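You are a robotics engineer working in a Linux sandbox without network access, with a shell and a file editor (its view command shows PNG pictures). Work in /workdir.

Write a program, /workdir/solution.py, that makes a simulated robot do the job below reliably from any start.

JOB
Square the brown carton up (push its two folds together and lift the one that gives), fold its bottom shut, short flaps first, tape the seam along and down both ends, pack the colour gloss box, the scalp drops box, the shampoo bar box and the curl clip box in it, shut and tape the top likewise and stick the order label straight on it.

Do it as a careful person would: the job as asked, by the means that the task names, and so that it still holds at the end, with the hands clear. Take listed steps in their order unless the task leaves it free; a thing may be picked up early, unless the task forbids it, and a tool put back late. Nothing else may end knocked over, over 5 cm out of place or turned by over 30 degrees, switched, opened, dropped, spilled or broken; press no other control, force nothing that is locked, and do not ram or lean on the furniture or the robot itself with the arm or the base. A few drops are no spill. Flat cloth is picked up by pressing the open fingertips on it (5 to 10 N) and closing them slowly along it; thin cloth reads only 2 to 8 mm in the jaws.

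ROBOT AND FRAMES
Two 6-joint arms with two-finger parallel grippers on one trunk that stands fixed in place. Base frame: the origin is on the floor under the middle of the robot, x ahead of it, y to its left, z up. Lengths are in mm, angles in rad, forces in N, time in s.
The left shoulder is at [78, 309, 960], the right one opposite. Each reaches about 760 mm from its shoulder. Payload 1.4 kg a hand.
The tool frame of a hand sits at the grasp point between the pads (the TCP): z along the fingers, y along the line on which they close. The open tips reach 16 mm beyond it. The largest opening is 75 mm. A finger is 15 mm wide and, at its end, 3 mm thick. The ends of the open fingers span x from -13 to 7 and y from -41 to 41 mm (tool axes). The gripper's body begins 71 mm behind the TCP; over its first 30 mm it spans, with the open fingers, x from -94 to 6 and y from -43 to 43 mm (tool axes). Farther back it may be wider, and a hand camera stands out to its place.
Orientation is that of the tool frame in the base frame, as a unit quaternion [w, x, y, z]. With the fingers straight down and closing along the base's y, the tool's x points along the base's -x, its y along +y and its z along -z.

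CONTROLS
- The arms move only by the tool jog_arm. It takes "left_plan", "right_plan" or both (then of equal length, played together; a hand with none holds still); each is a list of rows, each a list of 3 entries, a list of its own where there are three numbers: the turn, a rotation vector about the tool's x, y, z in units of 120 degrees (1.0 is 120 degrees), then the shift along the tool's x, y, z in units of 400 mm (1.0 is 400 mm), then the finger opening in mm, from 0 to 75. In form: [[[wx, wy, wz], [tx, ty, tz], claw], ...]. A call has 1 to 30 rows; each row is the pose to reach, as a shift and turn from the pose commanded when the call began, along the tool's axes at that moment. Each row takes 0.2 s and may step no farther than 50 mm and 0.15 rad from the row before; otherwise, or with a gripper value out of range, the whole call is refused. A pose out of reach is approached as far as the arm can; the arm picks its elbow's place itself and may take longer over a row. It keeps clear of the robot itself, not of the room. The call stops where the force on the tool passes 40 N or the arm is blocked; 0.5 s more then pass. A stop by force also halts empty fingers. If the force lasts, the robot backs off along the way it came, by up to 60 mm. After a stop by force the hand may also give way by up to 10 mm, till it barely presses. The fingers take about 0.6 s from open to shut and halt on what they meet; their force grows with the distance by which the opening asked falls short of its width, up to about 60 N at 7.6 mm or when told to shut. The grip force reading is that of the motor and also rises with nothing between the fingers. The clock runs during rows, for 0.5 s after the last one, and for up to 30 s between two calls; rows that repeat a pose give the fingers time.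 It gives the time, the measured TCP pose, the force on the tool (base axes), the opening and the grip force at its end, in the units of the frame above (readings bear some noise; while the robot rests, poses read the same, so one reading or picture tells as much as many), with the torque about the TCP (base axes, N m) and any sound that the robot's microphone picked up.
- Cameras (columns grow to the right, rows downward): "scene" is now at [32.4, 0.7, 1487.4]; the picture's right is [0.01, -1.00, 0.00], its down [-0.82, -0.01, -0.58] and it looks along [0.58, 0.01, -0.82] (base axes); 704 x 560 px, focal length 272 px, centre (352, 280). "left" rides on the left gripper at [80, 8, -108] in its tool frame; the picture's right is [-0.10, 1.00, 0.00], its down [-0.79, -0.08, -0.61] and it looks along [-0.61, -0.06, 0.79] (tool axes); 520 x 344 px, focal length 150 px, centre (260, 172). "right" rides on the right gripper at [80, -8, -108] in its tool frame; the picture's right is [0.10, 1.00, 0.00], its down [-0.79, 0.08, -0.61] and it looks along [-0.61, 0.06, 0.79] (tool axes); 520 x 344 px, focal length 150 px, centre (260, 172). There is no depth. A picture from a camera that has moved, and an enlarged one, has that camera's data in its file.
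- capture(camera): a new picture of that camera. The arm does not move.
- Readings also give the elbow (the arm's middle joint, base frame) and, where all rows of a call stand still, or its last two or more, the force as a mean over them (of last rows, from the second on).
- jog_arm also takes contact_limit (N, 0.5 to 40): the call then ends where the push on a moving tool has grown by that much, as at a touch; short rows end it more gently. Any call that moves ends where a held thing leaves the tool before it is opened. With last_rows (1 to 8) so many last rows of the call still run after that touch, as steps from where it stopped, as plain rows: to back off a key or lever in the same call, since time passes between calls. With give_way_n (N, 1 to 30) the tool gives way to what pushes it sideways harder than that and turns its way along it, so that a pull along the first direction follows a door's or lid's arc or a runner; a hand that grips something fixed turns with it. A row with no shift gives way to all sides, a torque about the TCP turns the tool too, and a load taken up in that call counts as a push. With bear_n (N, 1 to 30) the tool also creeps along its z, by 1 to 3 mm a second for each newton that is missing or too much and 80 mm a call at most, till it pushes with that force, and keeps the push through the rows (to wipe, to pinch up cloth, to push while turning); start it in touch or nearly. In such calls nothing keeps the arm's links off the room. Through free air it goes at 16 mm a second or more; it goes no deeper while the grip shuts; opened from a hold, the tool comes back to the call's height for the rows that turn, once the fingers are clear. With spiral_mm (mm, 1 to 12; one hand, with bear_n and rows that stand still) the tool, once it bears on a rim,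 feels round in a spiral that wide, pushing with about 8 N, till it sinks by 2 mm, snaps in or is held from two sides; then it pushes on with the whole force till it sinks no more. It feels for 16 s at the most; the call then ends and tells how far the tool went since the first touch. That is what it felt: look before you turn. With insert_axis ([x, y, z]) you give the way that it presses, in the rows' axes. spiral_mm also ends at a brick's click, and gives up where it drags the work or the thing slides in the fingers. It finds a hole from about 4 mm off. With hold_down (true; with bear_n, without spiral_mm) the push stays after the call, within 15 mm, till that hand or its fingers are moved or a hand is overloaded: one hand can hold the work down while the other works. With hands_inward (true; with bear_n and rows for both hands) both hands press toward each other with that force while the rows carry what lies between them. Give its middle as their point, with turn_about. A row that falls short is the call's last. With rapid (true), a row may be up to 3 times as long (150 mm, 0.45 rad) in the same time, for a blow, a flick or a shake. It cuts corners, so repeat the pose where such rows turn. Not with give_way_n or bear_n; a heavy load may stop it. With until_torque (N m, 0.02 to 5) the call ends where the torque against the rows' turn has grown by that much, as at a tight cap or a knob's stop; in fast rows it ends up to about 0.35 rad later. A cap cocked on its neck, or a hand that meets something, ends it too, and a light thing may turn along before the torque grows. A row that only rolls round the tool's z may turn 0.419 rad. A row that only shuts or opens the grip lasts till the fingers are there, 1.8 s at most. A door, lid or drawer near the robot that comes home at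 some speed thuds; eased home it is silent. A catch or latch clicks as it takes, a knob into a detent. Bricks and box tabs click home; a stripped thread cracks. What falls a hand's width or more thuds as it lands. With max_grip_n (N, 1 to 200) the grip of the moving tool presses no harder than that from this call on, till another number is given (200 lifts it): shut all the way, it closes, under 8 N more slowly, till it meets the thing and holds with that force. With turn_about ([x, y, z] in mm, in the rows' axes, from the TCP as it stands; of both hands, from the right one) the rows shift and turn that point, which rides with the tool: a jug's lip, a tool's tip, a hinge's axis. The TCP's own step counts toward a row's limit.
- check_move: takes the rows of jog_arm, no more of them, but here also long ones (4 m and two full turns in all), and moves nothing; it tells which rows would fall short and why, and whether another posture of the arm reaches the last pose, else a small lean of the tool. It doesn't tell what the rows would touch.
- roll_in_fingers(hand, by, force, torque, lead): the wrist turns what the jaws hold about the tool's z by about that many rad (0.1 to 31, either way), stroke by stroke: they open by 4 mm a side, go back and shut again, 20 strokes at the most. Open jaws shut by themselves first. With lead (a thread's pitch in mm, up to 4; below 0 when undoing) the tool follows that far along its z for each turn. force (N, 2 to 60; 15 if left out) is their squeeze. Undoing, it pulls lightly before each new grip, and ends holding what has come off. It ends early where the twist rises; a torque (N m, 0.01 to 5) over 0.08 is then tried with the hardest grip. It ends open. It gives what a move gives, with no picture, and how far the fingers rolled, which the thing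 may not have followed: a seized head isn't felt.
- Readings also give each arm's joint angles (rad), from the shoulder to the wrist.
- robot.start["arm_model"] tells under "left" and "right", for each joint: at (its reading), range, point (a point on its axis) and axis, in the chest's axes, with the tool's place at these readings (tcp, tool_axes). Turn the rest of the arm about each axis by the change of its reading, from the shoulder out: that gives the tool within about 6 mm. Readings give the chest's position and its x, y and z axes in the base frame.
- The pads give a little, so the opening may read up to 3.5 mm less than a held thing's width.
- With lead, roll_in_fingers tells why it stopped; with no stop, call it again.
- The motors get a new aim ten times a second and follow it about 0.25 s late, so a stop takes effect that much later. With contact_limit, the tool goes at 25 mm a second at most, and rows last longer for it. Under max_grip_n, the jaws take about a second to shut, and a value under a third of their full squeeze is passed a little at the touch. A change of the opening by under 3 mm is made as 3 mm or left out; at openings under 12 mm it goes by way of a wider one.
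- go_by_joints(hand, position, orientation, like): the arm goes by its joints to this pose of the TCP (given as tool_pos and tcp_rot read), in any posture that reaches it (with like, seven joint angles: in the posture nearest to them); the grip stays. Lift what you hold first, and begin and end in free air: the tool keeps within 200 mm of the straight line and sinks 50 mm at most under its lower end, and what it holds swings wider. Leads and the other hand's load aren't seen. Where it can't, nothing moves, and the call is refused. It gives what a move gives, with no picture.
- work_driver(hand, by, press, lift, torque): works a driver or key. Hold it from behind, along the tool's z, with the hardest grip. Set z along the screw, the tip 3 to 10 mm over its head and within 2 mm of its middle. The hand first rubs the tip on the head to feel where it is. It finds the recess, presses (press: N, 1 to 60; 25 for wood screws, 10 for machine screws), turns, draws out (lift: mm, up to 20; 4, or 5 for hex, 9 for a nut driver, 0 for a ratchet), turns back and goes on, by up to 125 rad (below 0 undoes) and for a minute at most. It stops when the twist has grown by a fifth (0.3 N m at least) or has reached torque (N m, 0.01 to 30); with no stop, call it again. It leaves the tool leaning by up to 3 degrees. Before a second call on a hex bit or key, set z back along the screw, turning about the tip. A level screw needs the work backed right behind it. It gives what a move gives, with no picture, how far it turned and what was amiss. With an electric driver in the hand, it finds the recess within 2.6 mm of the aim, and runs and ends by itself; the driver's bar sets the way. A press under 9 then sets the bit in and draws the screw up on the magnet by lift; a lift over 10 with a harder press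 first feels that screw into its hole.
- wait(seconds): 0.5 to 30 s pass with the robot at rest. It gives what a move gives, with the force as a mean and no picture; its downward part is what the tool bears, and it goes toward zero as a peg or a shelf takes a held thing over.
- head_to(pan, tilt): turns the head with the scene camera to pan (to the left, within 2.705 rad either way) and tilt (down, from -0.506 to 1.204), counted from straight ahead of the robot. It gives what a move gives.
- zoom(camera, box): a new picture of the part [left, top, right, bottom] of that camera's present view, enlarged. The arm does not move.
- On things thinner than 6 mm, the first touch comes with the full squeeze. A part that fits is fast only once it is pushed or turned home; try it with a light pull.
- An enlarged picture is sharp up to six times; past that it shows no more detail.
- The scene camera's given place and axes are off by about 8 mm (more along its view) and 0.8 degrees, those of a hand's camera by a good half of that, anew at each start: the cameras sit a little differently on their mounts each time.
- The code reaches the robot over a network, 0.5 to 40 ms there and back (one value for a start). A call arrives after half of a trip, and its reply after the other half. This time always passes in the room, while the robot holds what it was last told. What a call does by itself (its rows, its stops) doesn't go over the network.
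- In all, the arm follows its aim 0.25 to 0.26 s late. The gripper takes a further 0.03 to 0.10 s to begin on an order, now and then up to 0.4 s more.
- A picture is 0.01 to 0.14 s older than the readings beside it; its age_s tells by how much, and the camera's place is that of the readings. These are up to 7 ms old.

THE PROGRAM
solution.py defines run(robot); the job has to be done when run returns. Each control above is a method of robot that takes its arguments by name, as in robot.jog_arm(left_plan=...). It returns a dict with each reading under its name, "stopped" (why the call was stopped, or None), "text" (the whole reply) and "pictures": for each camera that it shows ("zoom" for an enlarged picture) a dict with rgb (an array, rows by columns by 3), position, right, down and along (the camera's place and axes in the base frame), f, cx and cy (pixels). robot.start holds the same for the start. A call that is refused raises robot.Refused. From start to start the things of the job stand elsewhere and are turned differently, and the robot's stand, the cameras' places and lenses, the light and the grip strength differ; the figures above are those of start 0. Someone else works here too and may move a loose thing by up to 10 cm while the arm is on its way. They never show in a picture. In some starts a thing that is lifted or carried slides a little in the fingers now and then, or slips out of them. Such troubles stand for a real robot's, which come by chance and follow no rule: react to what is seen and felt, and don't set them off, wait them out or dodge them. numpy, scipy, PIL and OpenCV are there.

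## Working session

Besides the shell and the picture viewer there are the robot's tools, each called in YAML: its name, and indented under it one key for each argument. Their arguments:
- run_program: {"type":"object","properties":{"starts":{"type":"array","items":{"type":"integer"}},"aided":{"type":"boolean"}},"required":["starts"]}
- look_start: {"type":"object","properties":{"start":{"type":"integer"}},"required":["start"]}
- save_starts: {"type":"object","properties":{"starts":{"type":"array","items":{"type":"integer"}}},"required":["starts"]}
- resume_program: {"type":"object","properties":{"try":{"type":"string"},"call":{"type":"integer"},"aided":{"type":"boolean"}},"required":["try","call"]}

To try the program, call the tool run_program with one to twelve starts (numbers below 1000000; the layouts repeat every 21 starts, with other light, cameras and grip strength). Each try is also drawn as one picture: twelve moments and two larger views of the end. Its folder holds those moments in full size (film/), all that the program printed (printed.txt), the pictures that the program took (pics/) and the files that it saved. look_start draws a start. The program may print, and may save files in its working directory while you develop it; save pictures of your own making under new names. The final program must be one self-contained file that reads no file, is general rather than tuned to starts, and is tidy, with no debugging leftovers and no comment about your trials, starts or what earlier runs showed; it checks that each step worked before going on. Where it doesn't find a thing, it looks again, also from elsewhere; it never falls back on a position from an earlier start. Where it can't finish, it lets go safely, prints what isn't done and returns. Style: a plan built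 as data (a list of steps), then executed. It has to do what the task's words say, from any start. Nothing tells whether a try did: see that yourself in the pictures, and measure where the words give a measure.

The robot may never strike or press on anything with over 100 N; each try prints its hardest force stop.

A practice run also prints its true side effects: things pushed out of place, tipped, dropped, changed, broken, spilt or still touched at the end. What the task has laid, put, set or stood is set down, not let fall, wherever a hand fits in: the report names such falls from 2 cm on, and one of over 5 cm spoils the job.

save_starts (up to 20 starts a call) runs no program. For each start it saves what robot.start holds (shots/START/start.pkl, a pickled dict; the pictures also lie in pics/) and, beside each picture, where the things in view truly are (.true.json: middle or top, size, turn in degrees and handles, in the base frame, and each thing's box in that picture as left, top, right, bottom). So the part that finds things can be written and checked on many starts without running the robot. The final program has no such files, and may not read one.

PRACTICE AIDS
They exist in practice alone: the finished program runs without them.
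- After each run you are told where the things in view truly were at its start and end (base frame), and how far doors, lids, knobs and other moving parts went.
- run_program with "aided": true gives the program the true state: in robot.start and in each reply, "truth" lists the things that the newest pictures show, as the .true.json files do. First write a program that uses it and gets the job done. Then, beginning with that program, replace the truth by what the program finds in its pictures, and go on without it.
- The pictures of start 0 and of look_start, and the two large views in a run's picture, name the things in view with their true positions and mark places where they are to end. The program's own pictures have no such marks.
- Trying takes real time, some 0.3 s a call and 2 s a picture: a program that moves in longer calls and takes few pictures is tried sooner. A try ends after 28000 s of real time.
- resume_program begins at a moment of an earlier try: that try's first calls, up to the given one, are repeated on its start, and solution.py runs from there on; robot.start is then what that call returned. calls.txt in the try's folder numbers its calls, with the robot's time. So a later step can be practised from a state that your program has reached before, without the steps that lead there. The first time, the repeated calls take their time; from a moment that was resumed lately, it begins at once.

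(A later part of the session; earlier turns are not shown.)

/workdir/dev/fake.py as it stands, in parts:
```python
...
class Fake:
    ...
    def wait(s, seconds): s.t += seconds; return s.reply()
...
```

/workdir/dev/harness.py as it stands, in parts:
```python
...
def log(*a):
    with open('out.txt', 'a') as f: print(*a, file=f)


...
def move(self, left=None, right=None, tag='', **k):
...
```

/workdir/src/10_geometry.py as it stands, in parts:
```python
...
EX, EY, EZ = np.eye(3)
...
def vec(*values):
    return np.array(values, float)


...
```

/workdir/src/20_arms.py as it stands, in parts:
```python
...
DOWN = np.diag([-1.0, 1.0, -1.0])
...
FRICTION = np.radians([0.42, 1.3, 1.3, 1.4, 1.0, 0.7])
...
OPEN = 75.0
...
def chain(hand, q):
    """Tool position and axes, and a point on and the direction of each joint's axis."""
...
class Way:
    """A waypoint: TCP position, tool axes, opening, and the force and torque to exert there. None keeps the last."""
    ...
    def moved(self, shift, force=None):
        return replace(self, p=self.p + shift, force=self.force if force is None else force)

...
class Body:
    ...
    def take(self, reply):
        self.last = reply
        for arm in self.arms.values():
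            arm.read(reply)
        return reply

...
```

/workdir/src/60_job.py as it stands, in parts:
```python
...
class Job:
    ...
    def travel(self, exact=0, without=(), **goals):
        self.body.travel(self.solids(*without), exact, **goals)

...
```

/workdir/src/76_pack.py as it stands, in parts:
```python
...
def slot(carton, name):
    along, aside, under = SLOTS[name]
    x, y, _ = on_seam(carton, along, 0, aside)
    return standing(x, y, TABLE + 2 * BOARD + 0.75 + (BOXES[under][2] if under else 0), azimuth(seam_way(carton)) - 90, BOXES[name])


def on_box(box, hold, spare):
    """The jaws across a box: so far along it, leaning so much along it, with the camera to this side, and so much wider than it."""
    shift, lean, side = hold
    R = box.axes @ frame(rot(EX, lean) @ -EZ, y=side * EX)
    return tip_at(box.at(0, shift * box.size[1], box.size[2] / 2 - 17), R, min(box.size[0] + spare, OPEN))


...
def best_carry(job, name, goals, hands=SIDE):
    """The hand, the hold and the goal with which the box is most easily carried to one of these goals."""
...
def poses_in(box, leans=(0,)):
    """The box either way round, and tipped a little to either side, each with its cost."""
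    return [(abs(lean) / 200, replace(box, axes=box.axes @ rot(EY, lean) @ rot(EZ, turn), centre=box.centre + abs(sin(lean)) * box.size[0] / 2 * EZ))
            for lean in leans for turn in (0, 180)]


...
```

```bash
cd /workdir; cat src/74_tape.py src/76_pack.py; cat dev/harness.py
```

```text
# ---------------------------------------------------------------- taping

def on_handle(gun, twist, grip):
    u, w, n = (rot(EZ, twist) @ gun.axes).T
    return Way(gun.at(*HANDLE), frame(sin(20) * u - cos(20) * n, y=-w), grip, ZERO, ZERO)


def take_gun(job):
    body, arm = job.body, job.body.right
    twist = max(range(0, 16, 3), key=lambda t: min(arm.margin(on_handle(job.gun, t, OPEN)), 0.15) - t / 1000)
    take = on_handle(job.gun, twist, OPEN)
    log('twist', twist, arm.margin(take))
    job.travel(right=take.moved(70 * EZ))
    body.move(right=take, step=15, exact=2, tag='down')
    body.move(right=Way(grip=0.0), hold=3, tag='shut')
    axes = rot(EZ, azimuth(-arm.R[:, 1]) - 90)
    grasped = job.gun.at(*HANDLE)
    grasped = grasped + axes[:, 1] * (axes[:, 1] @ (arm.p - grasped))
    job.gun = Solid(grasped - axes @ HANDLE, axes, GUN_SIZE)
    job.held = held = Solid(arm.R.T @ (job.gun.centre - arm.p), arm.R.T @ job.gun.axes, GUN_SIZE)
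    job.grasp = held.centre
    arm.load = Load(GUN_WEIGHT, held.at(*GUN_MASS_CENTRE), np.array([(*held.at(*s[:3]), s[3]) for s in GUN_SPHERES]))
    body.move(right=arm.goal.moved(90 * EZ), step=12, hold=1, tag='lifted')
    peek(job, arm.p + 60 * arm.R[:, 0], 400, 'right')


def rolling(job, end, s, h, pitch, force=ZERO):
    """The gun with its roller so far along the seam and above it, and its handle so steeply ahead."""
    d = seam_way(job.carton)
    u, w = -cos(pitch) * d - sin(pitch) * EZ, cos(pitch) * EZ - sin(pitch) * d
    R = np.column_stack([u, w, np.cross(u, w)]) @ job.held.axes.T
    lever = R @ job.held.at(*ROLLER)
    return Way(on_seam(job.carton, s, h) - lever, R, 0.0, force, np.cross(lever, force) / 1000)


def put_gun(job):
    body, arm = job.body, job.body.right
    R = job.gun.axes @ job.held.axes.T
    down = Way(job.gun.centre - R @ job.grasp, R, 0.0, ZERO, ZERO)
    job.travel(right=down.moved(60 * EZ))
    body.move(right=down.moved(10 * EZ), step=12, exact=1, tag='low')
    arm.load, job.held = Load(), None
    body.move(right=down, step=4, hold=2, tag='set')
    body.move(right=replace(down, grip=OPEN), hold=2)
    body.move(right=replace(down.moved(70 * EZ), grip=OPEN), step=15)
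    see_gun(job)


def let_go(job):
    held = job.body.left.goal
    job.body.move(left=[held.moved(ZERO, ZERO), held.moved(45 * EZ, ZERO)], step=15)
    job.travel(left=Way(vec(320, 330, 1000), DOWN, OPEN))


def tape(job, end, upto):
    body, d = job.body, seam_way(job.carton)
    half = LENGTH / 2 + BOARD
    job.travel(right=rolling(job, end, -half - 45, -58, 88))
    see_held(job)
    body.move(right=rolling(job, end, -half - 22, -58, 88), step=10, exact=2, tag='near')
    body.move(right=rolling(job, end, -half - 12, -58, 88, 4 * d), step=4, hold=1, tag='press')
    body.move(right=rolling(job, end, -half - 12, -2, 88, 4 * d + 1.5 * EZ), step=6, tag='up')
    body.move(right=[rolling(job, end, -half - 12, 10, 88), rolling(job, end, -half - 8, 22, 88), rolling(job, end, -half + 4, 22, 88)], step=5, exact=1, tag='round')
    body.move(right=rolling(job, end, -half + 4, 12, 88, -6 * EZ), step=5, hold=1, tag='down')
    body.move(right=rolling(job, end, -35, 12, 80, 1.5 * d - 6 * EZ), step=8, hold=1, tag='along')
    if body.right.miss()[0] > 20:
        raise Failed("the tape gun is caught")
    let_go(job)
    body.move(right=rolling(job, end, upto, 12, 65, 1.5 * d - 6 * EZ), step=8, hold=1, tag='along')
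    body.move(right=[rolling(job, end, upto, 12, 65), rolling(job, end, upto, 50, 65)], step=8)
    see(job, 'taped', 420)
# ---------------------------------------------------------------- packing

# Two stacks toward the left end leave room to bend the right flap well past shut: along the seam, aside, and on what.
SLOTS = {"colour gloss box": (28, 27, None), "scalp drops box": (28, -27, None),
         "shampoo bar box": (36, 28, "colour gloss box"), "curl clip box": (10, -29, "scalp drops box")}


def slot(carton, name):
    along, aside, under = SLOTS[name]
    x, y, _ = on_seam(carton, along, 0, aside)
    return standing(x, y, TABLE + 2 * BOARD + 0.75 + (BOXES[under][2] if under else 0), azimuth(seam_way(carton)) - 90, BOXES[name])


def on_box(box, hold, spare):
    """The jaws across a box: so far along it, leaning so much along it, with the camera to this side, and so much wider than it."""
    shift, lean, side = hold
    R = box.axes @ frame(rot(EX, lean) @ -EZ, y=side * EX)
    return tip_at(box.at(0, shift * box.size[1], box.size[2] / 2 - 17), R, min(box.size[0] + spare, OPEN))


def rise_from(job, box):
    """How far a box must rise to be clear of what is round it."""
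    inside = norm(level(box.centre - job.carton.centre)) < WIDTH / 2
    return (job.carton.centre[2] + HEIGHT / 2 + FLAP + 14 - box.at(0, 0, -box.size[2] / 2)[2]) if inside else 55.0


def grip_ease(job, name, box, hand, hold, spare, enough=-np.inf):
    """How easily a hand takes or leaves the box at this place."""
    way, solids = on_box(box, hold, spare), job.solids(name)
    ease = job.body.ease(hand, [(way.moved(f * rise_from(job, box) * EZ), solids) for f in (0, 1, 0.3, 0.6)], enough)
    return ease if ease <= enough else min(ease, gaps(job.body.arms[hand].spheres_at(way)[:6], job.solids(name, "table")).min() / 4 + 0.6)


def best_carry(job, name, goals, hands=SIDE):
    """The hand, the hold and the goal with which the box is most easily carried to one of these goals."""
    holds = product(hands, product((0, -0.15, 0.15, -0.3, 0.3), (0, -10, 10, -20, 20, -32, 32, -45, 45), (1, -1)))
    picks = sorted(((grip_ease(job, name, job.things[name], *hold, 24, 0.0), hold) for hold in holds), key=lambda pair: -pair[0])

    def score(option, high):
        (pick, (hand, hold)), (cost, goal) = option
        cost += abs(hold[0]) / 5
        ease = min(pick, 1.0)
        return ease - cost if ease - cost <= high else min(ease, grip_ease(job, name, goal, hand, hold, 10, high + cost)) - cost

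    ((_, (hand, hold)), (_, goal)), ease = best_of(product(picks, goals), score)
    log('carry', name, hand, hold, goal.centre, round(goal.yaw), round(ease, 2))
    return ease, hand, hold, goal


def carry(job, name, hand, hold, goal):
    body, arm, box = job.body, job.body.arms[hand], job.things[name]
    take = on_box(box, hold, 24)
    job.travel(**{hand: take.moved(55 * EZ)})
    body.move(**{hand: take.moved(24 * EZ)}, step=15, exact=1)
    body.move(**{hand: take}, step=10, exact=1, tag='down')
    body.move(**{hand: Way(grip=0.0)}, hold=8, max_grip_n=14, tag='shut')
    if abs(arm.width - box.size[0]) > 5:
        raise Failed(f"the {name} is not in the fingers")
    wrap_up = [(*(take.R.T @ (box.at(0, f * box.size[1], 0) - take.p)), box.size[0] * 0.62) for f in (-0.35, 0, 0.35)]
    arm.load = Load(0.6, ZERO, np.array(wrap_up))
    del job.things[name]
    body.move(**{hand: arm.goal.moved(55 * EZ)}, step=15, tag='lift')
    put = replace(on_box(goal, hold, 0), grip=0.0)
    rise = rise_from(job, goal)
    job.travel(exact=1, **{hand: put.moved(rise * EZ)})
    for f in (0.6, 0.3):
        body.move(**{hand: put.moved(f * rise * EZ)}, step=12, exact=1, tag='lower')
    peek(job, goal.centre, 400)
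    body.move(**{hand: put.moved(5 * EZ)}, step=10, exact=2, tag='low')
    arm.load = Load()
    body.move(**{hand: put.moved(ZERO, -1.5 * EZ)}, step=3, hold=1, tag='set')
    free = on_box(goal, hold, 10)
    body.move(**{hand: free}, hold=2, max_grip_n=200)
    body.move(**{hand: free.moved(25 * EZ)}, step=8, exact=1, tag='free')
    body.move(**{hand: free.moved((rise - 10) * EZ)}, step=15, tag='out')
    job.things[name] = goal


def poses_in(box, leans=(0,)):
    """The box either way round, and tipped a little to either side, each with its cost."""
    return [(abs(lean) / 200, replace(box, axes=box.axes @ rot(EY, lean) @ rot(EZ, turn), centre=box.centre + abs(sin(lean)) * box.size[0] / 2 * EZ))
            for lean in leans for turn in (0, 180)]


def pack(job, name):
    goals = poses_in(slot(job.carton, name), (0, -5, 5, -10, 10))
    ease, *how = best_carry(job, name, goals)
    if ease < 0.15:
        spots = [standing(x, y, TABLE, yaw, BOXES[name]) for x, y, yaw in product(range(320, 520, 30), range(0, 120, 30), range(0, 180, 30))]
        spots = [spot for spot in spots if clearance([spot], job.solids(name, "table")) > 25]

        def onward(spot, high):
            job.things[name] = spot
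            return best_carry(job, name, goals, ["right"])[0]

        box = job.things[name]
        spot, _ = best_of(sorted(spots, key=lambda s: norm(s.centre[:2] - vec(400, 40)))[:10], onward)
        job.things[name] = box
        carry(job, name, *best_carry(job, name, poses_in(spot), ["left"])[1:])
        job.travel(left=Way(vec(320, 330, 1000), DOWN, OPEN))
        see_box(job, name)
        ease, *how = best_carry(job, name, goals)
    carry(job, name, *how)
    job.travel(right=Way(vec(300, -480, 1000), rot(EZ, -30) @ DOWN, OPEN))
    see(job, 'packed', 420)
    see_box(job, name)

# ================================================================ development harness
import pickle, base64, time, traceback, json
np.set_printoptions(precision=1, suppress=True, linewidth=200)


def log(*a):
    with open('out.txt', 'a') as f: print(*a, file=f)


class Proxy:
    def __init__(self, robot, n=0):
        self.r, self.n, self.start, self.Refused = robot, n, robot.start, robot.Refused
        self.truth = robot.start.get('truth'); self.read = {k: list(map(float, np.atleast_1d(v))) for k, v in robot.start.items() if k.startswith(('left_', 'right_'))}
    def __getattr__(self, name):
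        f = getattr(self.r, name)
        def call(**k):
            self.n += 1
            out = f(**k)
            if 'left_tool_pos' in out: self.read = {k: list(map(float, np.atleast_1d(v))) for k, v in out.items() if k.startswith(('left_', 'right_'))}
            if name in ('capture', 'zoom'):
                self.truth = out.get('truth')
                with open('truth.jsonl', 'a') as g: g.write(json.dumps(dict(n=self.n, call=name, args=k, read=self.read, truth=self.truth)) + '\n')
            if out.get('stopped'): log('  STOP', self.n, out['stopped'])
            return out
        return call
    def __reduce__(self): return (dict, ())


_move = Body.move
def move(self, left=None, right=None, tag='', **k):
    for h, ws in (('left', left), ('right', right)):
        if ws is not None:
            last = self.arms[h].goal; m = 9
            for w in ws if isinstance(ws, list) else [ws]:
                last = w.after(last); m = min(m, self.arms[h].margin(last))
            if m < 0.04: log('  !! reach', tag, h, round(m, 2))
    ok = _move(self, left, right, **k)
    if tag:
        for h, ws in (('left', left), ('right', right)):
            a = self.arms[h]
            if ws is not None: log(f"  {tag} #{self.robot.n} t={self.last['t']} {h[0]} tip={a.tip} e={a.p - a.goal.p} re={np.degrees(rotvec(a.R @ a.goal.R.T))} w={a.width}")
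    for h, ws in (('left', left), ('right', right)):
        a = self.arms[h]
        if ws is not None and not a.goal.force.any() and a.miss()[0] > (4.5 if k.get('exact') else 22):
            log(f"  ?? {tag} #{self.robot.n} {h[0]} e={a.p - a.goal.p} p={a.p} q={a.q.round(2).tolist()} dq={np.degrees(a.solve(a.goal) - a.q)} cmd={np.degrees(a.command - a.q)} apart={apart(*[b.spheres(b.q, b.goal.grip) for b in self.arms.values()]):.0f} trunk={gaps(a.spheres(a.q, a.goal.grip), TRUNK).min():.0f}")
    return ok
Body.move = move


_nodes = Router.nodes
def nodes(self):
    out = _nodes(self)
    if out is None: log('  no route', self.arm.hand, [(int(g.argmin()), round(float(g.min()))) for _, g in self.ends], len(self.retreats(self.start)), len(self.retreats(self.end)), self.start.round(2).tolist(), self.end.round(2).tolist())
    return out
Router.nodes = nodes


def project(pic, X):
    d = np.asarray(X, float) - pic["position"]
    z = d @ pic["along"]
    return np.stack([pic["cx"] + pic["f"] * (d @ pic["right"]) / z, pic["cy"] + pic["f"] * (d @ pic["down"]) / z], -1)


def peek(job, X, size, cam='scene'):
    """zoom picture round X"""
    robot = job.body.robot
    if cam != 'scene' or getattr(job, '_scene', None) is None:
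        base = robot.capture(camera=cam)['pictures'][cam]
        base = dict(base, shape=base['rgb'].shape, rgb=None)
        if cam == 'scene': job._scene = base
    else: base = job._scene
    u, v = project(base, X); H, W = base['shape'][:2]
    w = min(W, size * base['f'] / ((np.array(X) - base['position']) @ base['along'])); h = w * H / W
    u = np.clip(u, w / 2, W - w / 2); v = np.clip(v, h / 2, H - h / 2)
    return robot.zoom(camera=cam, box=[int(u - w / 2), int(v - h / 2), int(u + w / 2), int(v + h / 2)])['pictures']['zoom']


def true_carton(truth, prior):
    T = {t['name'].replace('brown carton', '').strip(): t for t in truth if t['name'].startswith('brown carton')}
    c = replace(prior, flaps=dict(prior.flaps))
    for w in ('right', 'left', 'back'):
        if w + ' wall' in T: c.angle = T[w + ' wall']['now'] if w != 'back' else 180 - T['back wall']['now']
    for (w, e) in c.flaps:
        k = f"{w} {'top' if e > 0 else 'bottom'} flap"
        if k in T: c.flaps[w, e] = T[k]['now']
    def at(x): return replace(c, centre=c.centre + x[:3], axes=Rotation.from_rotvec(x[3:] / 100).as_matrix() @ c.axes)
    def res(x):
        m = at(x); r = [x * 0.01]
        for w in WALLS:
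            k = '' if w == 'front' else w + ' wall'
            if k in T: r.append(m.wall(w).centre - T[k]['centre'])
            for e in (-1, 1):
                k = f"{w} {'top' if e > 0 else 'bottom'} flap"
                if k in T: r.append(m.hinge(w, e)[0] - T[k]['pivot'])
        return np.concatenate(r)
    s = optimize.least_squares(res, np.zeros(6))
    return at(s.x), float(np.abs(s.fun).max()), T


def see(job, tag='', size=620, keep=True):
    peek(job, job.carton.centre, size)
    c, err, T = true_carton(job.body.robot.truth, job.carton)
    fl = ' '.join(f"{k.split()[0][0]}{k.split()[1][0]}={t['now']:.0f}" for k, t in sorted(T.items()) if 'flap' in k)
    up = c.axes[:, np.argmax(np.abs(c.axes[2]))]; up = up * np.sign(up[2])
    log(f"  SEE {tag} #{job.body.robot.n} c={c.centre} psi={azimuth(c.along):.1f} up={(up[:2]*57.3)} ang={c.angle:.1f} {fl} err={err:.1f}")
    if keep: job.carton = c
    return c


def see_gun(job, size=450):
    peek(job, job.gun.centre, size)
    t = [t for t in job.body.robot.truth if t['name'] == 'red tape gun'][0]
    log('  GUN', t)
    job.gun = Solid(vec(*t['centre']), rot(EZ, t['yaw']), GUN_SIZE)


def see_held(job):
    arm = job.body.right
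    for cam in ('scene', 'right', 'left'):
        if cam == 'scene': peek(job, arm.p + arm.R @ job.held.centre, 450)
        else: job.body.robot.capture(camera=cam)
        t = [t for t in job.body.robot.truth if t['name'] == 'red tape gun']
        if t:
            c = arm.R.T @ (vec(*t[0]['centre']) - arm.p); log('  HELD', cam, job.held.centre, '->', c, t[0]['tilt'], t[0]['handles'])
            job.held = replace(job.held, centre=c); return
    log('  HELD not seen')


def true_survey(job):
    robot = job.body.robot
    for h, zero, shift in (('left', (0.69, 0.35, -0.49, -4.44, 1.61, -0.68), (-18, 1.5, 2.7)), ('right', (0.46, 0.35, -0.09, 2.05, 1.33, -0.91), (10, 1, 4.1))):
        job.body.arms[h].__init__(h, job.body.last, np.radians(zero), vec(*shift))
    job.body.take(robot.head_to(pan=-0.3, tilt=0.95))
    job.body.travel(TRUNK + [standing(800, 0, 0, 0, (1100, 2000, 800))], left=Way(vec(300, 430, 960), DOWN, OPEN), right=Way(vec(200, -560, 960), rot(EZ, -45) @ DOWN, OPEN))
    truth = robot.capture(camera='scene')['truth']
    T = {t['name']: t for t in robot.start['truth'] + truth}
    log({k: (t.get('centre'), t.get('size'), t.get('yaw')) for k, t in T.items() if not k.startswith('brown carton ')})
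    for k in list(BOXES) + ['label feeder', 'carton leaflet', 'red tape gun']:
        if k in T: job.things[k] = Solid(vec(*T[k]['centre']), rot(EZ, T[k]['yaw']), vec(*T[k]['size']))
    g = job.things.pop('red tape gun', Solid(vec(464, -536, 769), rot(EZ, 10), vec(307, 125, 58))); job.gun = g
    job.things.setdefault('carton leaflet', standing(769, -240, TABLE, -90, (420, 193, 265)))
    job.edge = 254; job.things['table'] = standing(job.edge + 400, 0, TABLE - 40, 0, (800, 2000, 40))
    a = heading(T['brown carton']['yaw'] + 180)
    prior = Carton(vec(*T['brown carton']['centre']) - 75 * a, np.column_stack([a, EZ, np.cross(a, EZ)]), 2.0)
    job.carton = true_carton(list(T.values()), prior)[0]


def run(robot):
    g = globals()
    first = 0
    if g.get('STATE'):
        first, n, job = pickle.loads(base64.b64decode(STATE))
        job = thaw(job); job.body.robot = Proxy(robot, n)
        job.body.last = dict(job.body.last); vars(job).setdefault('held', None)
        job.things = {k: v for k, v in job.things.items() if not k.startswith('gun ')}
    else:
        job = Job(Proxy(robot))
    names = [s[0] for s in STEPS]
    if isinstance(first, str): first = names.index(first) + 1
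    for name, step, *args in STEPS[first:]:
        t0 = time.process_time()
        try:
            step(job, *args)
        except Exception:
            log(traceback.format_exc()[-900:]); print('failed in', name); return
        log(f"== {name} done #{job.body.robot.n} t={job.body.last['t']} cpu={time.process_time() - t0:.1f}")
        job.body.last = {k: v for k, v in job.body.last.items() if k not in ('pictures', 'truth', 'arm_model')}
        with open(f'state_{name}.txt', 'w') as f:
            f.write(f"{job.body.robot.n} " + base64.b64encode(pickle.dumps((name, job.body.robot.n, freeze(job)))).decode())


def freeze(o):
    if isinstance(o, Proxy): return None
    if isinstance(o, np.ndarray): return ('__array__', o.tolist(), o.shape, str(o.dtype))
    if isinstance(o, dict): return {k: freeze(v) for k, v in o.items()}
    if isinstance(o, list): return [freeze(v) for v in o]
    if isinstance(o, tuple): return tuple(freeze(v) for v in o)
    if isinstance(o, np.generic): return o.item()
    if type(o).__name__ in globals() and hasattr(o, '__dict__'): return ('__obj__', type(o).__name__, freeze(vars(o)))
    return o


def thaw(o):
    if isinstance(o, tuple) and o and isinstance(o[0], str) and o[0] == '__array__': return np.array(o[1], o[3]).reshape(o[2])
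    if isinstance(o, tuple) and o and isinstance(o[0], str) and o[0] == '__obj__':
        x = object.__new__(globals()[o[1]]); x.__dict__.update(thaw(o[2]))
        if isinstance(x, Body): x.left, x.right = x.arms['left'], x.arms['right']
        return x
    if isinstance(o, dict): return {k: thaw(v) for k, v in o.items()}
    if isinstance(o, list): return [thaw(v) for v in o]
    if isinstance(o, tuple): return tuple(thaw(v) for v in o)
    return o



def gaze(job, hand, target, toward, distance=300, size=None, within=25, avoid=()):
    arm = job.body.arms[hand]; solids = job.solids()
    others = [job.body.arms[OTHER[hand]].spheres_at(w) for w in [job.body.arms[OTHER[hand]].goal, *avoid]]
    def way(R): return Way(target - distance * R[:, 2] - R @ vec(80, 8 * SIDE[hand], -108), R, arm.goal.grip, ZERO, ZERO)
    base = frame(toward, x=np.cross(toward, vec(.3, .2, .9)))
    opts = [base @ rot(heading(a), l) @ rot(EZ, r) for l in (0, within / 2, within) for a in range(0, 360, 45 if l else 360) for r in range(0, 360, 30)]
    def score(R, high):
        e = min(1, job.body.ease(hand, [(way(R), solids)], high))
        return (e if e <= high else min(e, *(apart(arm.spheres_at(way(R)), o) / 50 for o in others))) - (1 - R[:, 2] @ unit(toward))
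    R, e = best_of(opts, score); log('gaze', round(e, 2), R[:, 2].round(2).tolist())
    job.travel(**{hand: way(R)})
    if size: peek(job, target, size, hand)


def see_box(job, name, size=300):
    peek(job, job.things[name].centre, size)
    t = [t for t in job.body.robot.truth if t['name'] == name]
    log('  BOX', job.things[name].centre, round(job.things[name].yaw), t)
    if t: job.things[name] = Solid(vec(*t[0]['centre']), rot(EZ, t[0]['yaw']), vec(*BOXES[name]))
```

```bash
cd /workdir; cat runs/056_start12/out.txt | cut -c1-330; echo; cat runs/057_start12/out.txt | cut -c1-330; cat dev/x17.py; cat dev/x14.py; ls runs/057_start12; tail -50 runs/057_start12/calls.txt | cut -c1-250
```

```text
  no route left [(37, -7), (35, 181)] 1 10 [0.47, 0.87, 1.71, -0.26, 1.4, 0.55] [-0.09, 0.2, 1.54, 1.4, 1.57, -0.09]
  SEE start #271 c=[ 545.7 -136.1  790. ] psi=-81.6 up=[-0.  0.] ang=89.2 ft=1 lb=90 lt=-0 rt=0 err=0.8
== park done #271 t=501.4 cpu=0.6
carry colour gloss box right (0.3, 45, -1) [ 568.3 -104.5  768.9] 8 0.11
carry colour gloss box right (-0.15, -32, 1) [ 568.3 -104.5  768.9] -172 0.03
carry colour gloss box right (-0.3, -32, 1) [ 568.3 -104.5  768.9] -172 0.37
carry colour gloss box right (-0.3, -32, 1) [ 568.3 -104.5  768.9] -172 0.41
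carry colour gloss box right (-0.3, -32, 1) [ 568.3 -104.5  768.9] -172 0.41
carry colour gloss box right (-0.3, -32, 1) [ 568.3 -104.5  768.9] -172 0.41
carry colour gloss box right (-0.3, -32, 1) [ 568.3 -104.5  768.9] -172 0.41
carry colour gloss box left (0, -32, 1) [380.   0. 758.] 120 1.0
  down #274 t=518.6 l tip=[358.7 243.8 758.6] e=[-0.3 -1.1 -0.4] re=[-0.2 -0.  -0.2] w=59.5
  shut #275 t=521.0 l tip=[356.2 245.7 756.9] e=[-2.6  0.6 -2.1] re=[0.2 0.6 0. ] w=35.4
  lift #276 t=522.3 l tip=[363.5 244.9 816.1] e=[ 4.3 -0.1  2.1] re=[ 0.1 -0.9 -0. ] w=35.4
  lower #281 t=534.4 l tip=[381.3  -1.  792.8] e=[ 1.2 -1.   0.8] re=[-0.3 -0.4  0.1] w=35.4
  lower #282 t=535.7 l tip=[379.5  -0.1 774.7] e=[-0.4 -0.1 -0.8] re=[0.1 0.3 0.1] w=35.4
  low #284 t=537.1 l tip=[379.9  -0.7 763.8] e=[-0.1 -0.6 -0.2] re=[-0.2 -0.1  0. ] w=35.4
  set #285 t=538.3 l tip=[378.1   2.6 757.7] e=[-1.8  2.5 -1.3] re=[0.5 0.4 0. ] w=35.4
  free #288 t=542.4 l tip=[381.7  -2.1 785.1] e=[ 1.6 -2.   1.1] re=[-0.3 -0.2  0. ] w=46.4
  out #289 t=543.3 l tip=[379.9   0.5 803.7] e=[-0.1  0.6 -0.3] re=[-0.2 -0.2  0. ] w=46.4
  BOX [380.   0. 758.] 120 [{'name': 'colour gloss box', 'centre': [375.0, 2.0, 758.0], 'size': [36.0, 125.0, 36.0], 'yaw': 120.0, 'tilt': 0, 'foot_top_z': [740.0, 776.0]}]
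carry colour gloss box right (-0.3, -32, 1) [ 568.3 -104.5  768.9] -172 0.41
  down #296 t=562.8 r tip=[412.8  26.2 759.7] e=[4.7 5.4 0.3] re=[ 0.2 -2.6 -0.2] w=60.0
  shut #297 t=566.8 r tip=[413.2  26.9 761.3] e=[5.1 6.1 2. ] re=[ 0.2 -2.6 -0.2] w=35.6
  lift #298 t=568.1 r tip=[411.4  25.1 813.6] e=[ 3.2  4.3 -0.8] re=[ 0.4 -2.7 -0.3] w=35.6
  lower #303 t=580.0 r tip=[553.5 -67.1 860.8] e=[ -9.3   0.5 -15. ] re=[-1.  -0.4  0.1] w=35.5
  lower #305 t=583.4 r tip=[555.5 -68.5 808. ] e=[ -7.3  -1.  -14.8] re=[-0.8 -0.7  0.2] w=35.5
  low #309 t=587.7 r tip=[556.1 -70.2 767.4] e=[-6.6 -2.6 -7.3] re=[-0.7  0.  -0.1] w=35.5
  set #310 t=588.8 r tip=[555.8 -69.7 765.1] e=[-6.9 -2.2 -4.6] re=[-0.6  0.3 -0.1] w=35.5
  free #313 t=592.9 r tip=[557.6 -69.8 778.4] e=[ -5.1  -2.4 -16.4] re=[-0.4 -0.1  0.1] w=45.5
  out #314 t=595.4 r tip=[555.9 -67.5 913.8] e=[ -6.9  -0.  -22.9] re=[-0.2 -0.2 -0.2] w=45.5
  SEE packed #316 c=[ 545.7 -136.1  790. ] psi=-81.6 up=[-0.  0.] ang=89.2 ft=1 lb=90 lt=-0 rt=-1 err=0.5
  BOX [ 568.3 -104.5  768.9] -172 [{'name': 'colour gloss box', 'centre': [563.0, -111.0, 765.0], 'size': [36.0, 125.0, 36.0], 'yaw': -171.0, 'tilt': 0, 'foot_top_z': [747.0, 783.0]}]
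== colour done #317 t=600.4 cpu=14.9
carry scalp drops box right (0.3, -10, -1) [ 514.9 -112.3  765.8] -172 -0.43
carry scalp drops box right (0.3, 0, -1) [ 514.9 -112.3  765.8] -172 -0.44
carry scalp drops box right (0.3, -10, -1) [ 514.9 -112.3  765.8] -172 -0.43
carry scalp drops box right (-0.3, 0, 1) [ 514.9 -112.3  765.8] 8 -0.44
carry scalp drops box right (-0.15, 0, 1) [ 514.9 -112.3  765.8] 8 -0.45
carry scalp drops box right (-0.15, 0, 1) [ 514.9 -112.3  765.8] 8 -0.45
carry scalp drops box right (-0.3, 0, 1) [ 514.9 -112.3  765.8] 8 -0.44
carry scalp drops box right (-0.3, 0, 1) [ 514.9 -112.3  765.8] 8 -0.44
carry scalp drops box right (0, 20, -1) [ 514.9 -112.3  765.8] 8 -0.46
carry scalp drops box right (0, -20, 1) [ 514.9 -112.3  765.8] -172 -0.46
carry scalp drops box right (0, -20, 1) [ 514.9 -112.3  765.8] -172 -0.46
carry scalp drops box left (0, -32, 1) [410.  30. 758.] 60 1.0
  down #321 t=623.4 l tip=[491.   95.8 759.5] e=[-0.  -0.2  0.5] re=[-0.1 -0.1  0. ] w=60.0
  shut #322 t=625.7 l tip=[491.1  95.4 759.3] e=[ 0.1 -0.5  0.2] re=[-0.  -0.1 -0.2] w=35.4
  lift #323 t=627.1 l tip=[490.2  95.5 812.1] e=[-0.8 -0.3 -1.9] re=[-0.4  0.  -0.2] w=35.4
  lower #327 t=632.7 l tip=[407.4  32.2 789.5] e=[-2.5  2.1 -2.4] re=[ 0.6  0.5 -0.1] w=35.4
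  lower #329 t=635.2 l tip=[409.6  30.3 774.6] e=[-0.4  0.3 -0.9] re=[ 0.1 -0.   0.1] w=35.4
  low #331 t=636.6 l tip=[410.5  28.8 763.8] e=[ 0.5 -1.2 -0.2] re=[-0.2 -0.  -0.1] w=35.4
  set #332 t=637.7 l tip=[408.1  31.5 759.6] e=[-1.9  1.4  0.7] re=[0.3 0.3 0.1] w=35.4
  free #335 t=641.8 l tip=[410.9  29.1 786.1] e=[ 0.9 -0.8  2.1] re=[-0.3 -0.  -0. ] w=46.4
  out #336 t=642.7 l tip=[412.4  28.9 806. ] e=[ 2.2 -1.   1.9] re=[-0.5 -0.7  0.1] w=46.4
  BOX [410.  30. 758.] 60 [{'name': 'scalp drops box', 'centre': [408.0, 29.0, 758.0], 'size': [36.0, 100.0, 36.0], 'yaw': 60.0, 'tilt': 0, 'foot_top_z': [740.0, 776.0]}]
carry scalp drops box right (0.3, -10, -1) [ 514.9 -112.3  765.8] -172 -0.43
  down #344 t=663.6 r tip=[381.1  42.6 754. ] e=[-1.2 -1.1 -5.1] re=[-0.9 -1.2  0.3] w=59.5
  shut #345 t=666.0 r tip=[386.3  48.9 760.1] e=[3.7 4.9 1. ] re=[ 0.  -1.8  0.3] w=35.4
  lift #346 t=667.3 r tip=[383.1  47.2 808.2] e=[ 0.6  3.2 -5.9] re=[ 0.  -1.7  0.5] w=35.4
  !! reach  right 0.01
  lower #352 t=687.6 r tip=[ 511.2 -141.3  864.9] e=[-8.3  1.  -9.9] re=[-1.  -0.9  0.2] w=35.4
  lower #354 t=690.7 r tip=[ 511.9 -143.7  808.6] e=[ -7.4  -1.4 -12.2] re=[-1.  -0.4  0. ] w=35.4
  low #358 t=695.0 r tip=[ 513.8 -141.9  766.1] e=[-5.6  0.1 -5.6] re=[-0.  -0.4  0.1] w=35.4
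  set #359 t=696.1 r tip=[ 514.1 -142.3  761.7] e=[-5.3 -0.3 -5.1] re=[ 0.2 -0.7  0.1] w=35.4
  free #362 t=700.2 r tip=[ 513.1 -144.2  777. ] e=[ -6.1  -2.1 -14.7] re=[-0.5 -0.   0.1] w=46.4
  out #363 t=702.9 r tip=[ 510.9 -141.7  923.9] e=[ -8.6   0.3 -13.1] re=[-0.2 -0.9  0.3] w=46.4
  SEE packed #365 c=[ 537.3 -140.1  790. ] psi=-83.5 up=[ 0. -0.] ang=89.2 ft=-1 lb=90 lt=-2 rt=-1 err=0.3
  BOX [ 514.9 -112.3  765.8] -172 [{'name': 'scalp drops box', 'centre': [506.0, -113.0, 765.0], 'size': [36.0, 100.0, 36.0], 'yaw': -172.0, 'tilt': 4, 'foot_top_z': [744.0, 786.0]}]
== scalp done #366 t=707.6 cpu=18.8
carry shampoo bar box right (0, 20, -1) [ 561.1 -101.1  803.1] 6 0.25
Traceback (most recent call last):
  File "solution.py", line 1263, in run
    step(job, *args)
    ~~~~^^^^^^^^^^^^
  File "solution.py", line 1100, in pack
    carry(job, name, *how)
    ~~~~~^^^^^^^^^^^^^^^^^
  File "solution.py", line 1050, in carry
    job.travel(**{hand: take.moved(55 * EZ)})
    ~~~~~~~~~~^^^^^^^^^^^^^^^^^^^^^^^^^^^^^^^
  File "solution.py", line 626, in travel
    self.body.travel(self.solids(*without), exact, **goals)
    ~~~~~~~~~~~~~~~~^^^^^^^^^^^^^^^^^^^^^^^^^^^^^^^^^^^^^^^
  File "solution.py", line 510, in travel
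    self.follow({h: paths[h]}, goals, exact)
    ~~~~~~~~~~~^^^^^^^^^^^^^^^^^^^^^^^^^^^^^
  File "solution.py", line 489, in follow
    raise Failed("an arm was held up on its way")
<run_path>.Failed: an arm was held up on its way


  BOX [310.  81. 755.] -53 [{'name': 'shampoo bar box', 'centre': [310.0, 81.0, 755.0], 'size': [50.0, 70.0, 30.0], 'yaw': -53.0, 'tilt': 0, 'foot_top_z': [740.0, 770.0]}]
  BOX [533. 201. 752.] -28 [{'name': 'curl clip box', 'centre': [533.0, 201.0, 752.0], 'size': [45.0, 65.0, 25.0], 'yaw': -28.0, 'tilt': 0, 'foot_top_z': [740.0, 765.0]}]
aim both 1.03 [(np.float64(1.03), [0.13, -0.73, -0.67], [-0.99, -0.06, -0.13]), (np.float64(1.05), [0.0, 0.41, -0.91], [0.0, 0.91, 0.41])]
  near #373 t=717.4 l tip=[523.5 -17.3 811.2] e=[ 0.1  0.6 -0.6] re=[-0.1  0.3 -0. ] w=0.0
  near #373 t=717.4 r tip=[ 543.  -261.4  802.4] e=[-8.3  2.4 -9.3] re=[ 0.1  0.5 -0.3] w=0.0
  ?? near #373 r e=[-8.3  2.4 -9.3] p=[ 543.1 -267.9  817. ] q=[-0.16, 1.02, 1.1, 1.1, 1.16, 1.4] dq=[-0.1  1.4 -5.   3.3  0.  -0.5] cmd=[-0.1  4.3 -7.9  6.4  0.  -0.1] apart=234 trunk=126
  pinch #374 t=718.5 l tip=[522.4 -26.8 815.1] e=[-1.7 -1.9  3.2] re=[-0.3  0.2 -0.3] w=0.0
  pinch #374 t=718.5 r tip=[ 541.2 -254.9  798. ] e=[ -9.5   2.  -13.7] re=[-0.4 -0.2  0.1] w=0.0
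   want [440.  -90.  789.8] -80.0 0.0
  SEE led #376 c=[494.  -91.5 790. ] psi=-92.6 up=[-0.  0.] ang=89.2 bb=90 fb=90 ft=-1 lb=90 lt=-2 rb=90 rt=-1 err=0.5
  SEE free #379 c=[494.  -91.5 790. ] psi=-92.6 up=[-0.  0.] ang=89.2 bb=90 fb=90 ft=-1 lb=90 lt=-2 rb=90 rt=-1 err=0.5
  SEE start #381 c=[493.9 -91.5 790. ] psi=-92.6 up=[-0. -0.] ang=89.2 ft=-1 lb=90 lt=-2 rt=-1 err=0.2
  BOX [310.  81. 755.] -53 [{'name': 'shampoo bar box', 'centre': [310.0, 81.0, 755.0], 'size': [50.0, 70.0, 30.0], 'yaw': -53.0, 'tilt': 0, 'foot_top_z': [740.0, 770.0]}]
  BOX [533. 201. 752.] -28 [{'name': 'curl clip box', 'centre': [533.0, 201.0, 752.0], 'size': [45.0, 65.0, 25.0], 'yaw': -28.0, 'tilt': 0, 'foot_top_z': [740.0, 765.0]}]
== near done #383 t=728.7 cpu=1.5
carry shampoo bar box right (0, 20, -1) [523.5 -56.7 803.1] -3 0.25
  ??  #384 r e=[ -3.6  -3.5 -30.7] p=[302.1  74.3 792.3] q=[1.05, 0.72, 1.63, 0.51, 1.74, 0.36] dq=[-1.2 -4.  -0.6  2.4 -2.7 -0.2] cmd=[-1.8 -1.2 -0.6  2.4 -4.5 -1.5] apart=163 trunk=35
Traceback (most recent call last):
  File "solution.py", line 1267, in run
    step(job, *args)
    ~~~~^^^^^^^^^^^^
  File "solution.py", line 1100, in pack
    carry(job, name, *how)
    ~~~~~^^^^^^^^^^^^^^^^^
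  File "solution.py", line 1050, in carry
    job.travel(**{hand: take.moved(55 * EZ)})
    ~~~~~~~~~~^^^^^^^^^^^^^^^^^^^^^^^^^^^^^^^
  File "solution.py", line 626, in travel
    self.body.travel(self.solids(*without), exact, **goals)
    ~~~~~~~~~~~~~~~~^^^^^^^^^^^^^^^^^^^^^^^^^^^^^^^^^^^^^^^
  File "solution.py", line 510, in travel
    self.follow({h: paths[h]}, goals, exact)
    ~~~~~~~~~~~^^^^^^^^^^^^^^^^^^^^^^^^^^^^^
  File "solution.py", line 489, in follow
    raise Failed("an arm was held up on its way")
<run_path>.Failed: an arm was held up on its way

def near(job):
    job.travel(left=Way(vec(320, 330, 1000), DOWN, OPEN))
    see_box(job,'shampoo bar box'); see_box(job,'curl clip box')
    old=job.carton
    shove(job, vec(440,-90), 100-azimuth(seam_way(job.carton)))
    job.travel(left=Way(vec(320, 330, 1000), DOWN, OPEN), right=Way(vec(300, -480, 1000), rot(EZ, -30) @ DOWN, OPEN)); see(job,'start',420)
    T=job.carton.axes@old.axes.T
    for n in list(BOXES)[:2]:
        b=job.things[n]; job.things[n]=Solid(job.carton.centre+T@(b.centre-old.centre),T@b.axes,b.size)
    see_box(job,'shampoo bar box'); see_box(job,'curl clip box')
STEPS=[('scalp',None),('near',near)]+[(n.split()[0],pack,n) for n in list(BOXES)[2:]]
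half = LENGTH / 2 + BOARD
def roller(job,tag):
    arm=job.body.right; p=arm.p+arm.R@job.held.at(*ROLLER); d=seam_way(job.carton); q=p-on_seam(job.carton,BOTTOM,0)
    log('     roller',tag,np.array([q@d,q@np.cross(d,EZ),q[2]]),'F',job.body.last['right_force'])
def view(job, hand, target, toward, distance, size):
    arm = job.body.arms[hand]; solids = job.solids(); other=job.body.arms[OTHER[hand]]; other=other.spheres_at(other.goal)
    eye=vec(80, 8 * SIDE[hand], -108); axis=unit(vec(-.61,-.06*SIDE[hand],.79))
    own=np.vstack([hand_spheres(hand,round(arm.goal.grip))[:-3],arm.load.spheres]); rel=own[:,:3]-eye; dist=np.linalg.norm(rel,axis=1)
    rays=[rot(EY,a)@rot(np.cross(axis,EY),b)@axis for a in (0,15,30) for b in (-45,-30,0,30,45)]
    rays=[r for r in rays if (np.arccos(rel@r/dist)-np.arcsin(np.minimum(own[:,3]/dist,1))).min()>0.12]
    base = frame(toward, x=np.cross(toward, vec(.3, .2, .9)))
    opts=[(base@rot(heading(a),l)@rot(EZ,r)@frame(ray,y=EY).T,ray,l) for ray in rays for l in (0,20,40) for a in range(0,360,45 if l else 360) for r in range(0,360,30)]
    def way(R,ray,l): return Way(target-R@(eye+distance*ray),R,arm.goal.grip,ZERO,ZERO)
    def score(o,high):
        w=way(*o); cost=o[2]/100+norm(arm.solve(w)-arm.q)/8
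        e=min(1,job.body.ease(hand,[(w,solids)],high+cost))
        return (e if e-cost<=high else min(e,apart(arm.spheres_at(w),other)/60))-cost
    o,e=best_of(opts,score); log('view',len(rays),round(e,2),o[1].round(2).tolist(),o[2])
    job.travel(**{hand:way(*o)}); peek(job,target,size,hand)
def test(job, end=BOTTOM):
    body, d = job.body, seam_way(job.carton)
    job.travel(right=rolling(job, end, -half - 45, -58, 125))
    see_held(job)
    body.move(right=rolling(job, end, -half - 22, -58, 125), step=10, exact=2); roller(job,'near')
    body.move(right=rolling(job, end, -half - 12, -58, 125, 6*d), step=4, hold=2); roller(job,'press')
    body.move(right=rolling(job,end,-half-12,-22,125,6*d+EZ), step=3, hold=1); roller(job,'upwall')
    body.move(right=[rolling(job,end,-half-12,-22,125),rolling(job,end,-half-45,-22,125)], step=6)
    view(job,'right',on_seam(job.carton,end,-half,-30), unit(d-0.3*EZ), 260, 200)
    job.travel(right=rolling(job, end, -half - 45, -58, 125))
    body.move(right=rolling(job, end, -half - 22, -58, 125), step=10, exact=2); roller(job,'near')
    body.move(right=rolling(job, end, -half - 12, -58, 125, 6*d), step=4, hold=2); roller(job,'press')
    body.move(right=rolling(job,end,-half-12,-8,125,6*d+EZ), step=3, hold=1); roller(job,'upwall')
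    body.move(right=rolling(job,end,-half-9,8,110,4*d), step=3, turn=3, hold=1); roller(job,'corner')
    body.move(right=rolling(job,end,-half+4,12,100,2*d-4*EZ), step=3, turn=3, hold=1); roller(job,'top')
    body.move(right=rolling(job,end,-60,12,85,1.5*d-6*EZ), step=6, turn=3, hold=1); roller(job,'along')
    body.move(right=[rolling(job,end,-60,12,85),rolling(job,end,-70,50,85)], step=6)
    view(job,'right',on_seam(job.carton,end,-half,-30), unit(d-0.3*EZ), 260, 200)
STEPS=[('hold',None),('test',test)]
calls.txt
film
film.png
out.txt
pics
printed.txt
solution.py
state_near.txt
truth.jsonl
335 641.7 s jog_arm
336 642.6 s jog_arm
337 646.2 s jog_arm
338 646.2 s zoom
339 655.0 s jog_arm
340 658.2 s jog_arm
341 659.8 s jog_arm
342 660.9 s jog_arm
343 662.5 s jog_arm
344 663.6 s jog_arm
345 666.0 s jog_arm
346 667.3 s jog_arm
347 674.0 s jog_arm
348 680.5 s jog_arm
349 682.9 s jog_arm
350 684.0 s jog_arm
351 686.4 s jog_arm
352 687.6 s jog_arm
353 689.5 s jog_arm
354 690.7 s jog_arm
355 690.7 s zoom
356 692.7 s jog_arm
357 693.8 s jog_arm
358 695.0 s jog_arm
359 696.1 s jog_arm
360 697.3 s jog_arm
361 699.0 s jog_arm
362 700.2 s jog_arm
363 702.9 s jog_arm
364 707.6 s jog_arm
365 707.7 s zoom
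366 707.8 s zoom
367 708.6 s jog_arm
368 708.6 s zoom
369 708.6 s zoom
370 713.8 s jog_arm
371 715.0 s jog_arm
372 716.1 s jog_arm
373 717.4 s jog_arm
374 718.5 s jog_arm
375 721.7 s jog_arm
376 721.8 s zoom
377 722.8 s jog_arm
378 724.2 s jog_arm
379 724.2 s zoom
380 728.7 s jog_arm
381 728.7 s zoom
382 728.8 s zoom
383 728.9 s zoom
384 739.6 s jog_arm
```

```bash
cd /workdir; cat dev/mk.sh; cat > dev/x18.py <<'E'
def state(job,tag):
    a=job.body.right; r=job.body.last
    p,R=chain('right',a.q-a.zero)[:2]
    log(tag,'t',r['t'],'cmd-q',np.degrees(a.command-a.q),'e',a.p-a.goal.p,'fk',p-r['right_tool_pos'],np.degrees(a.band).tolist().__repr__()[:0])
def sync(job,h):
    a=job.body.arms[h]; q=a.command-a.zero; p,R=chain(h,q)[:2]
    x,y,z,w=Rotation.from_matrix(R).as_quat()
    r=job.body.take(job.body.robot.go_by_joints(hand=h,position=p.tolist(),orientation=[w,x,y,z],like=np.insert(q,2,0).tolist()))
    log(r['text'][:300])
def test(job):
    body=job.body; a=body.right
    body.wait(0.5); state(job,'start'); log(np.degrees(a.band))
    sync(job,'right'); state(job,'synced')
    sync(job,'right'); state(job,'synced')
    a.band=np.array([-FRICTION,FRICTION])
    job.travel(right=Way(vec(450,-300,960),DOWN,OPEN)); state(job,'moved'); log(body.last['text'][:400])
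    body.move(right=Way(),exact=2); state(job,'exact'); log(np.degrees(a.band))
    sync(job,'right'); state(job,'synced')
    jog=body.robot.jog_arm
    def checked(**k):
        c=body.robot.check_move(**{n:v for n,v in k.items() if n.endswith('plan')}); log('CHECK',{n:v for n,v in c.items() if n not in('pictures',)})
        r=jog(**k); log('JOG',r['text'][:200]); return r
    body.robot.jog_arm=checked
    ease,hand,hold,goal=best_carry(job,'shampoo bar box',poses_in(slot(job.carton,'shampoo bar box')),['right'])
    try: job.travel(right=on_box(job.things['shampoo bar box'],hold,24).moved(55*EZ))
    except Failed: log('failed')
    state(job,'there')
    del body.robot.jog_arm
STEPS=[('near',None),('test',test)]
E
dev/mk.sh dev/x18.py 057 near
```

```text
#!/bin/bash
# mk.sh experiment.py [run step] : solution.py = src/* + harness + experiment (+ the state after that step of that run)
cd /workdir
cat src/[1-8]*.py dev/harness.py $1 > solution.py
if [ -n "$2" ]; then d=$(ls -d runs/$2*); read n s < $d/state_$3.txt; echo "STATE='$s'" >> solution.py; echo "resume $(basename $d) call $n: $(grep "^$n " $d/calls.txt)"; fi
python3 -m py_compile solution.py; date
resume 057_start12 call 383: 383 728.9 s zoom
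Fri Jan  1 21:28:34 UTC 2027
```

resume_program:
  try: "057"
  call: 383
  aided: true

```text
refused: try: one of 046_start12, 047_start12, 048_start12, 049_start12, 050_start12, 051_start12, 052_start12, 053_start12, 054_start12, 055_start12, 056_start12, 057_start12
```

```bash
cd /workdir; cat $(ls -d runs/* | tail -1)/out.txt | cut -c1-900
```

```text
  BOX [310.  81. 755.] -53 [{'name': 'shampoo bar box', 'centre': [310.0, 81.0, 755.0], 'size': [50.0, 70.0, 30.0], 'yaw': -53.0, 'tilt': 0, 'foot_top_z': [740.0, 770.0]}]
  BOX [533. 201. 752.] -28 [{'name': 'curl clip box', 'centre': [533.0, 201.0, 752.0], 'size': [45.0, 65.0, 25.0], 'yaw': -28.0, 'tilt': 0, 'foot_top_z': [740.0, 765.0]}]
aim both 1.03 [(np.float64(1.03), [0.13, -0.73, -0.67], [-0.99, -0.06, -0.13]), (np.float64(1.05), [0.0, 0.41, -0.91], [0.0, 0.91, 0.41])]
  near #373 t=717.4 l tip=[523.5 -17.3 811.2] e=[ 0.1  0.6 -0.6] re=[-0.1  0.3 -0. ] w=0.0
  near #373 t=717.4 r tip=[ 543.  -261.4  802.4] e=[-8.3  2.4 -9.3] re=[ 0.1  0.5 -0.3] w=0.0
  ?? near #373 r e=[-8.3  2.4 -9.3] p=[ 543.1 -267.9  817. ] q=[-0.16, 1.02, 1.1, 1.1, 1.16, 1.4] dq=[-0.1  1.4 -5.   3.3  0.  -0.5] cmd=[-0.1  4.3 -7.9  6.4  0.  -0.1] apart=234 trunk=126
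  pinch #374 t=718.5 l tip=[522.4 -26.8 815.1] e=[-1.7 -1.9  3.2] re=[-0.3  0.2 -0.3] w=0.0
  pinch #374 t=718.5 r tip=[ 541.2 -254.9  798. ] e=[ -9.5   2.  -13.7] re=[-0.4 -0.2  0.1] w=0.0
   want [440.  -90.  789.8] -80.0 0.0
  SEE led #376 c=[494.  -91.5 790. ] psi=-92.6 up=[-0.  0.] ang=89.2 bb=90 fb=90 ft=-1 lb=90 lt=-2 rb=90 rt=-1 err=0.5
  SEE free #379 c=[494.  -91.5 790. ] psi=-92.6 up=[-0.  0.] ang=89.2 bb=90 fb=90 ft=-1 lb=90 lt=-2 rb=90 rt=-1 err=0.5
  SEE start #381 c=[493.9 -91.5 790. ] psi=-92.6 up=[-0. -0.] ang=89.2 ft=-1 lb=90 lt=-2 rt=-1 err=0.2
  BOX [310.  81. 755.] -53 [{'name': 'shampoo bar box', 'centre': [310.0, 81.0, 755.0], 'size': [50.0, 70.0, 30.0], 'yaw': -53.0, 'tilt': 0, 'foot_top_z': [740.0, 770.0]}]
  BOX [533. 201. 752.] -28 [{'name': 'curl clip box', 'centre': [533.0, 201.0, 752.0], 'size': [45.0, 65.0, 25.0], 'yaw': -28.0, 'tilt': 0, 'foot_top_z': [740.0, 765.0]}]
== near done #383 t=728.7 cpu=1.5
carry shampoo bar box right (0, 20, -1) [523.5 -56.7 803.1] -3 0.25
  ??  #384 r e=[ -3.6  -3.5 -30.7] p=[302.1  74.3 792.3] q=[1.05, 0.72, 1.63, 0.51, 1.74, 0.36] dq=[-1.2 -4.  -0.6  2.4 -2.7 -0.2] cmd=[-1.8 -1.2 -0.6  2.4 -4.5 -1.5] apart=163 trunk=35
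Traceback (most recent call last):
  File "solution.py", line 1267, in run
    step(job, *args)
    ~~~~^^^^^^^^^^^^
  File "solution.py", line 1100, in pack
    carry(job, name, *how)
    ~~~~~^^^^^^^^^^^^^^^^^
  File "solution.py", line 1050, in carry
    job.travel(**{hand: take.moved(55 * EZ)})
    ~~~~~~~~~~^^^^^^^^^^^^^^^^^^^^^^^^^^^^^^^
  File "solution.py", line 626, in travel
    self.body.travel(self.solids(*without), exact, **goals)
    ~~~~~~~~~~~~~~~~^^^^^^^^^^^^^^^^^^^^^^^^^^^^^^^^^^^^^^^
  File "solution.py", line 510, in travel
    self.follow({h: paths[h]}, goals, exact)
    ~~~~~~~~~~~^^^^^^^^^^^^^^^^^^^^^^^^^^^^^
  File "solution.py", line 489, in follow
    raise Failed("an arm was held up on its way")
<run_path>.Failed: an arm was held up on its way
```

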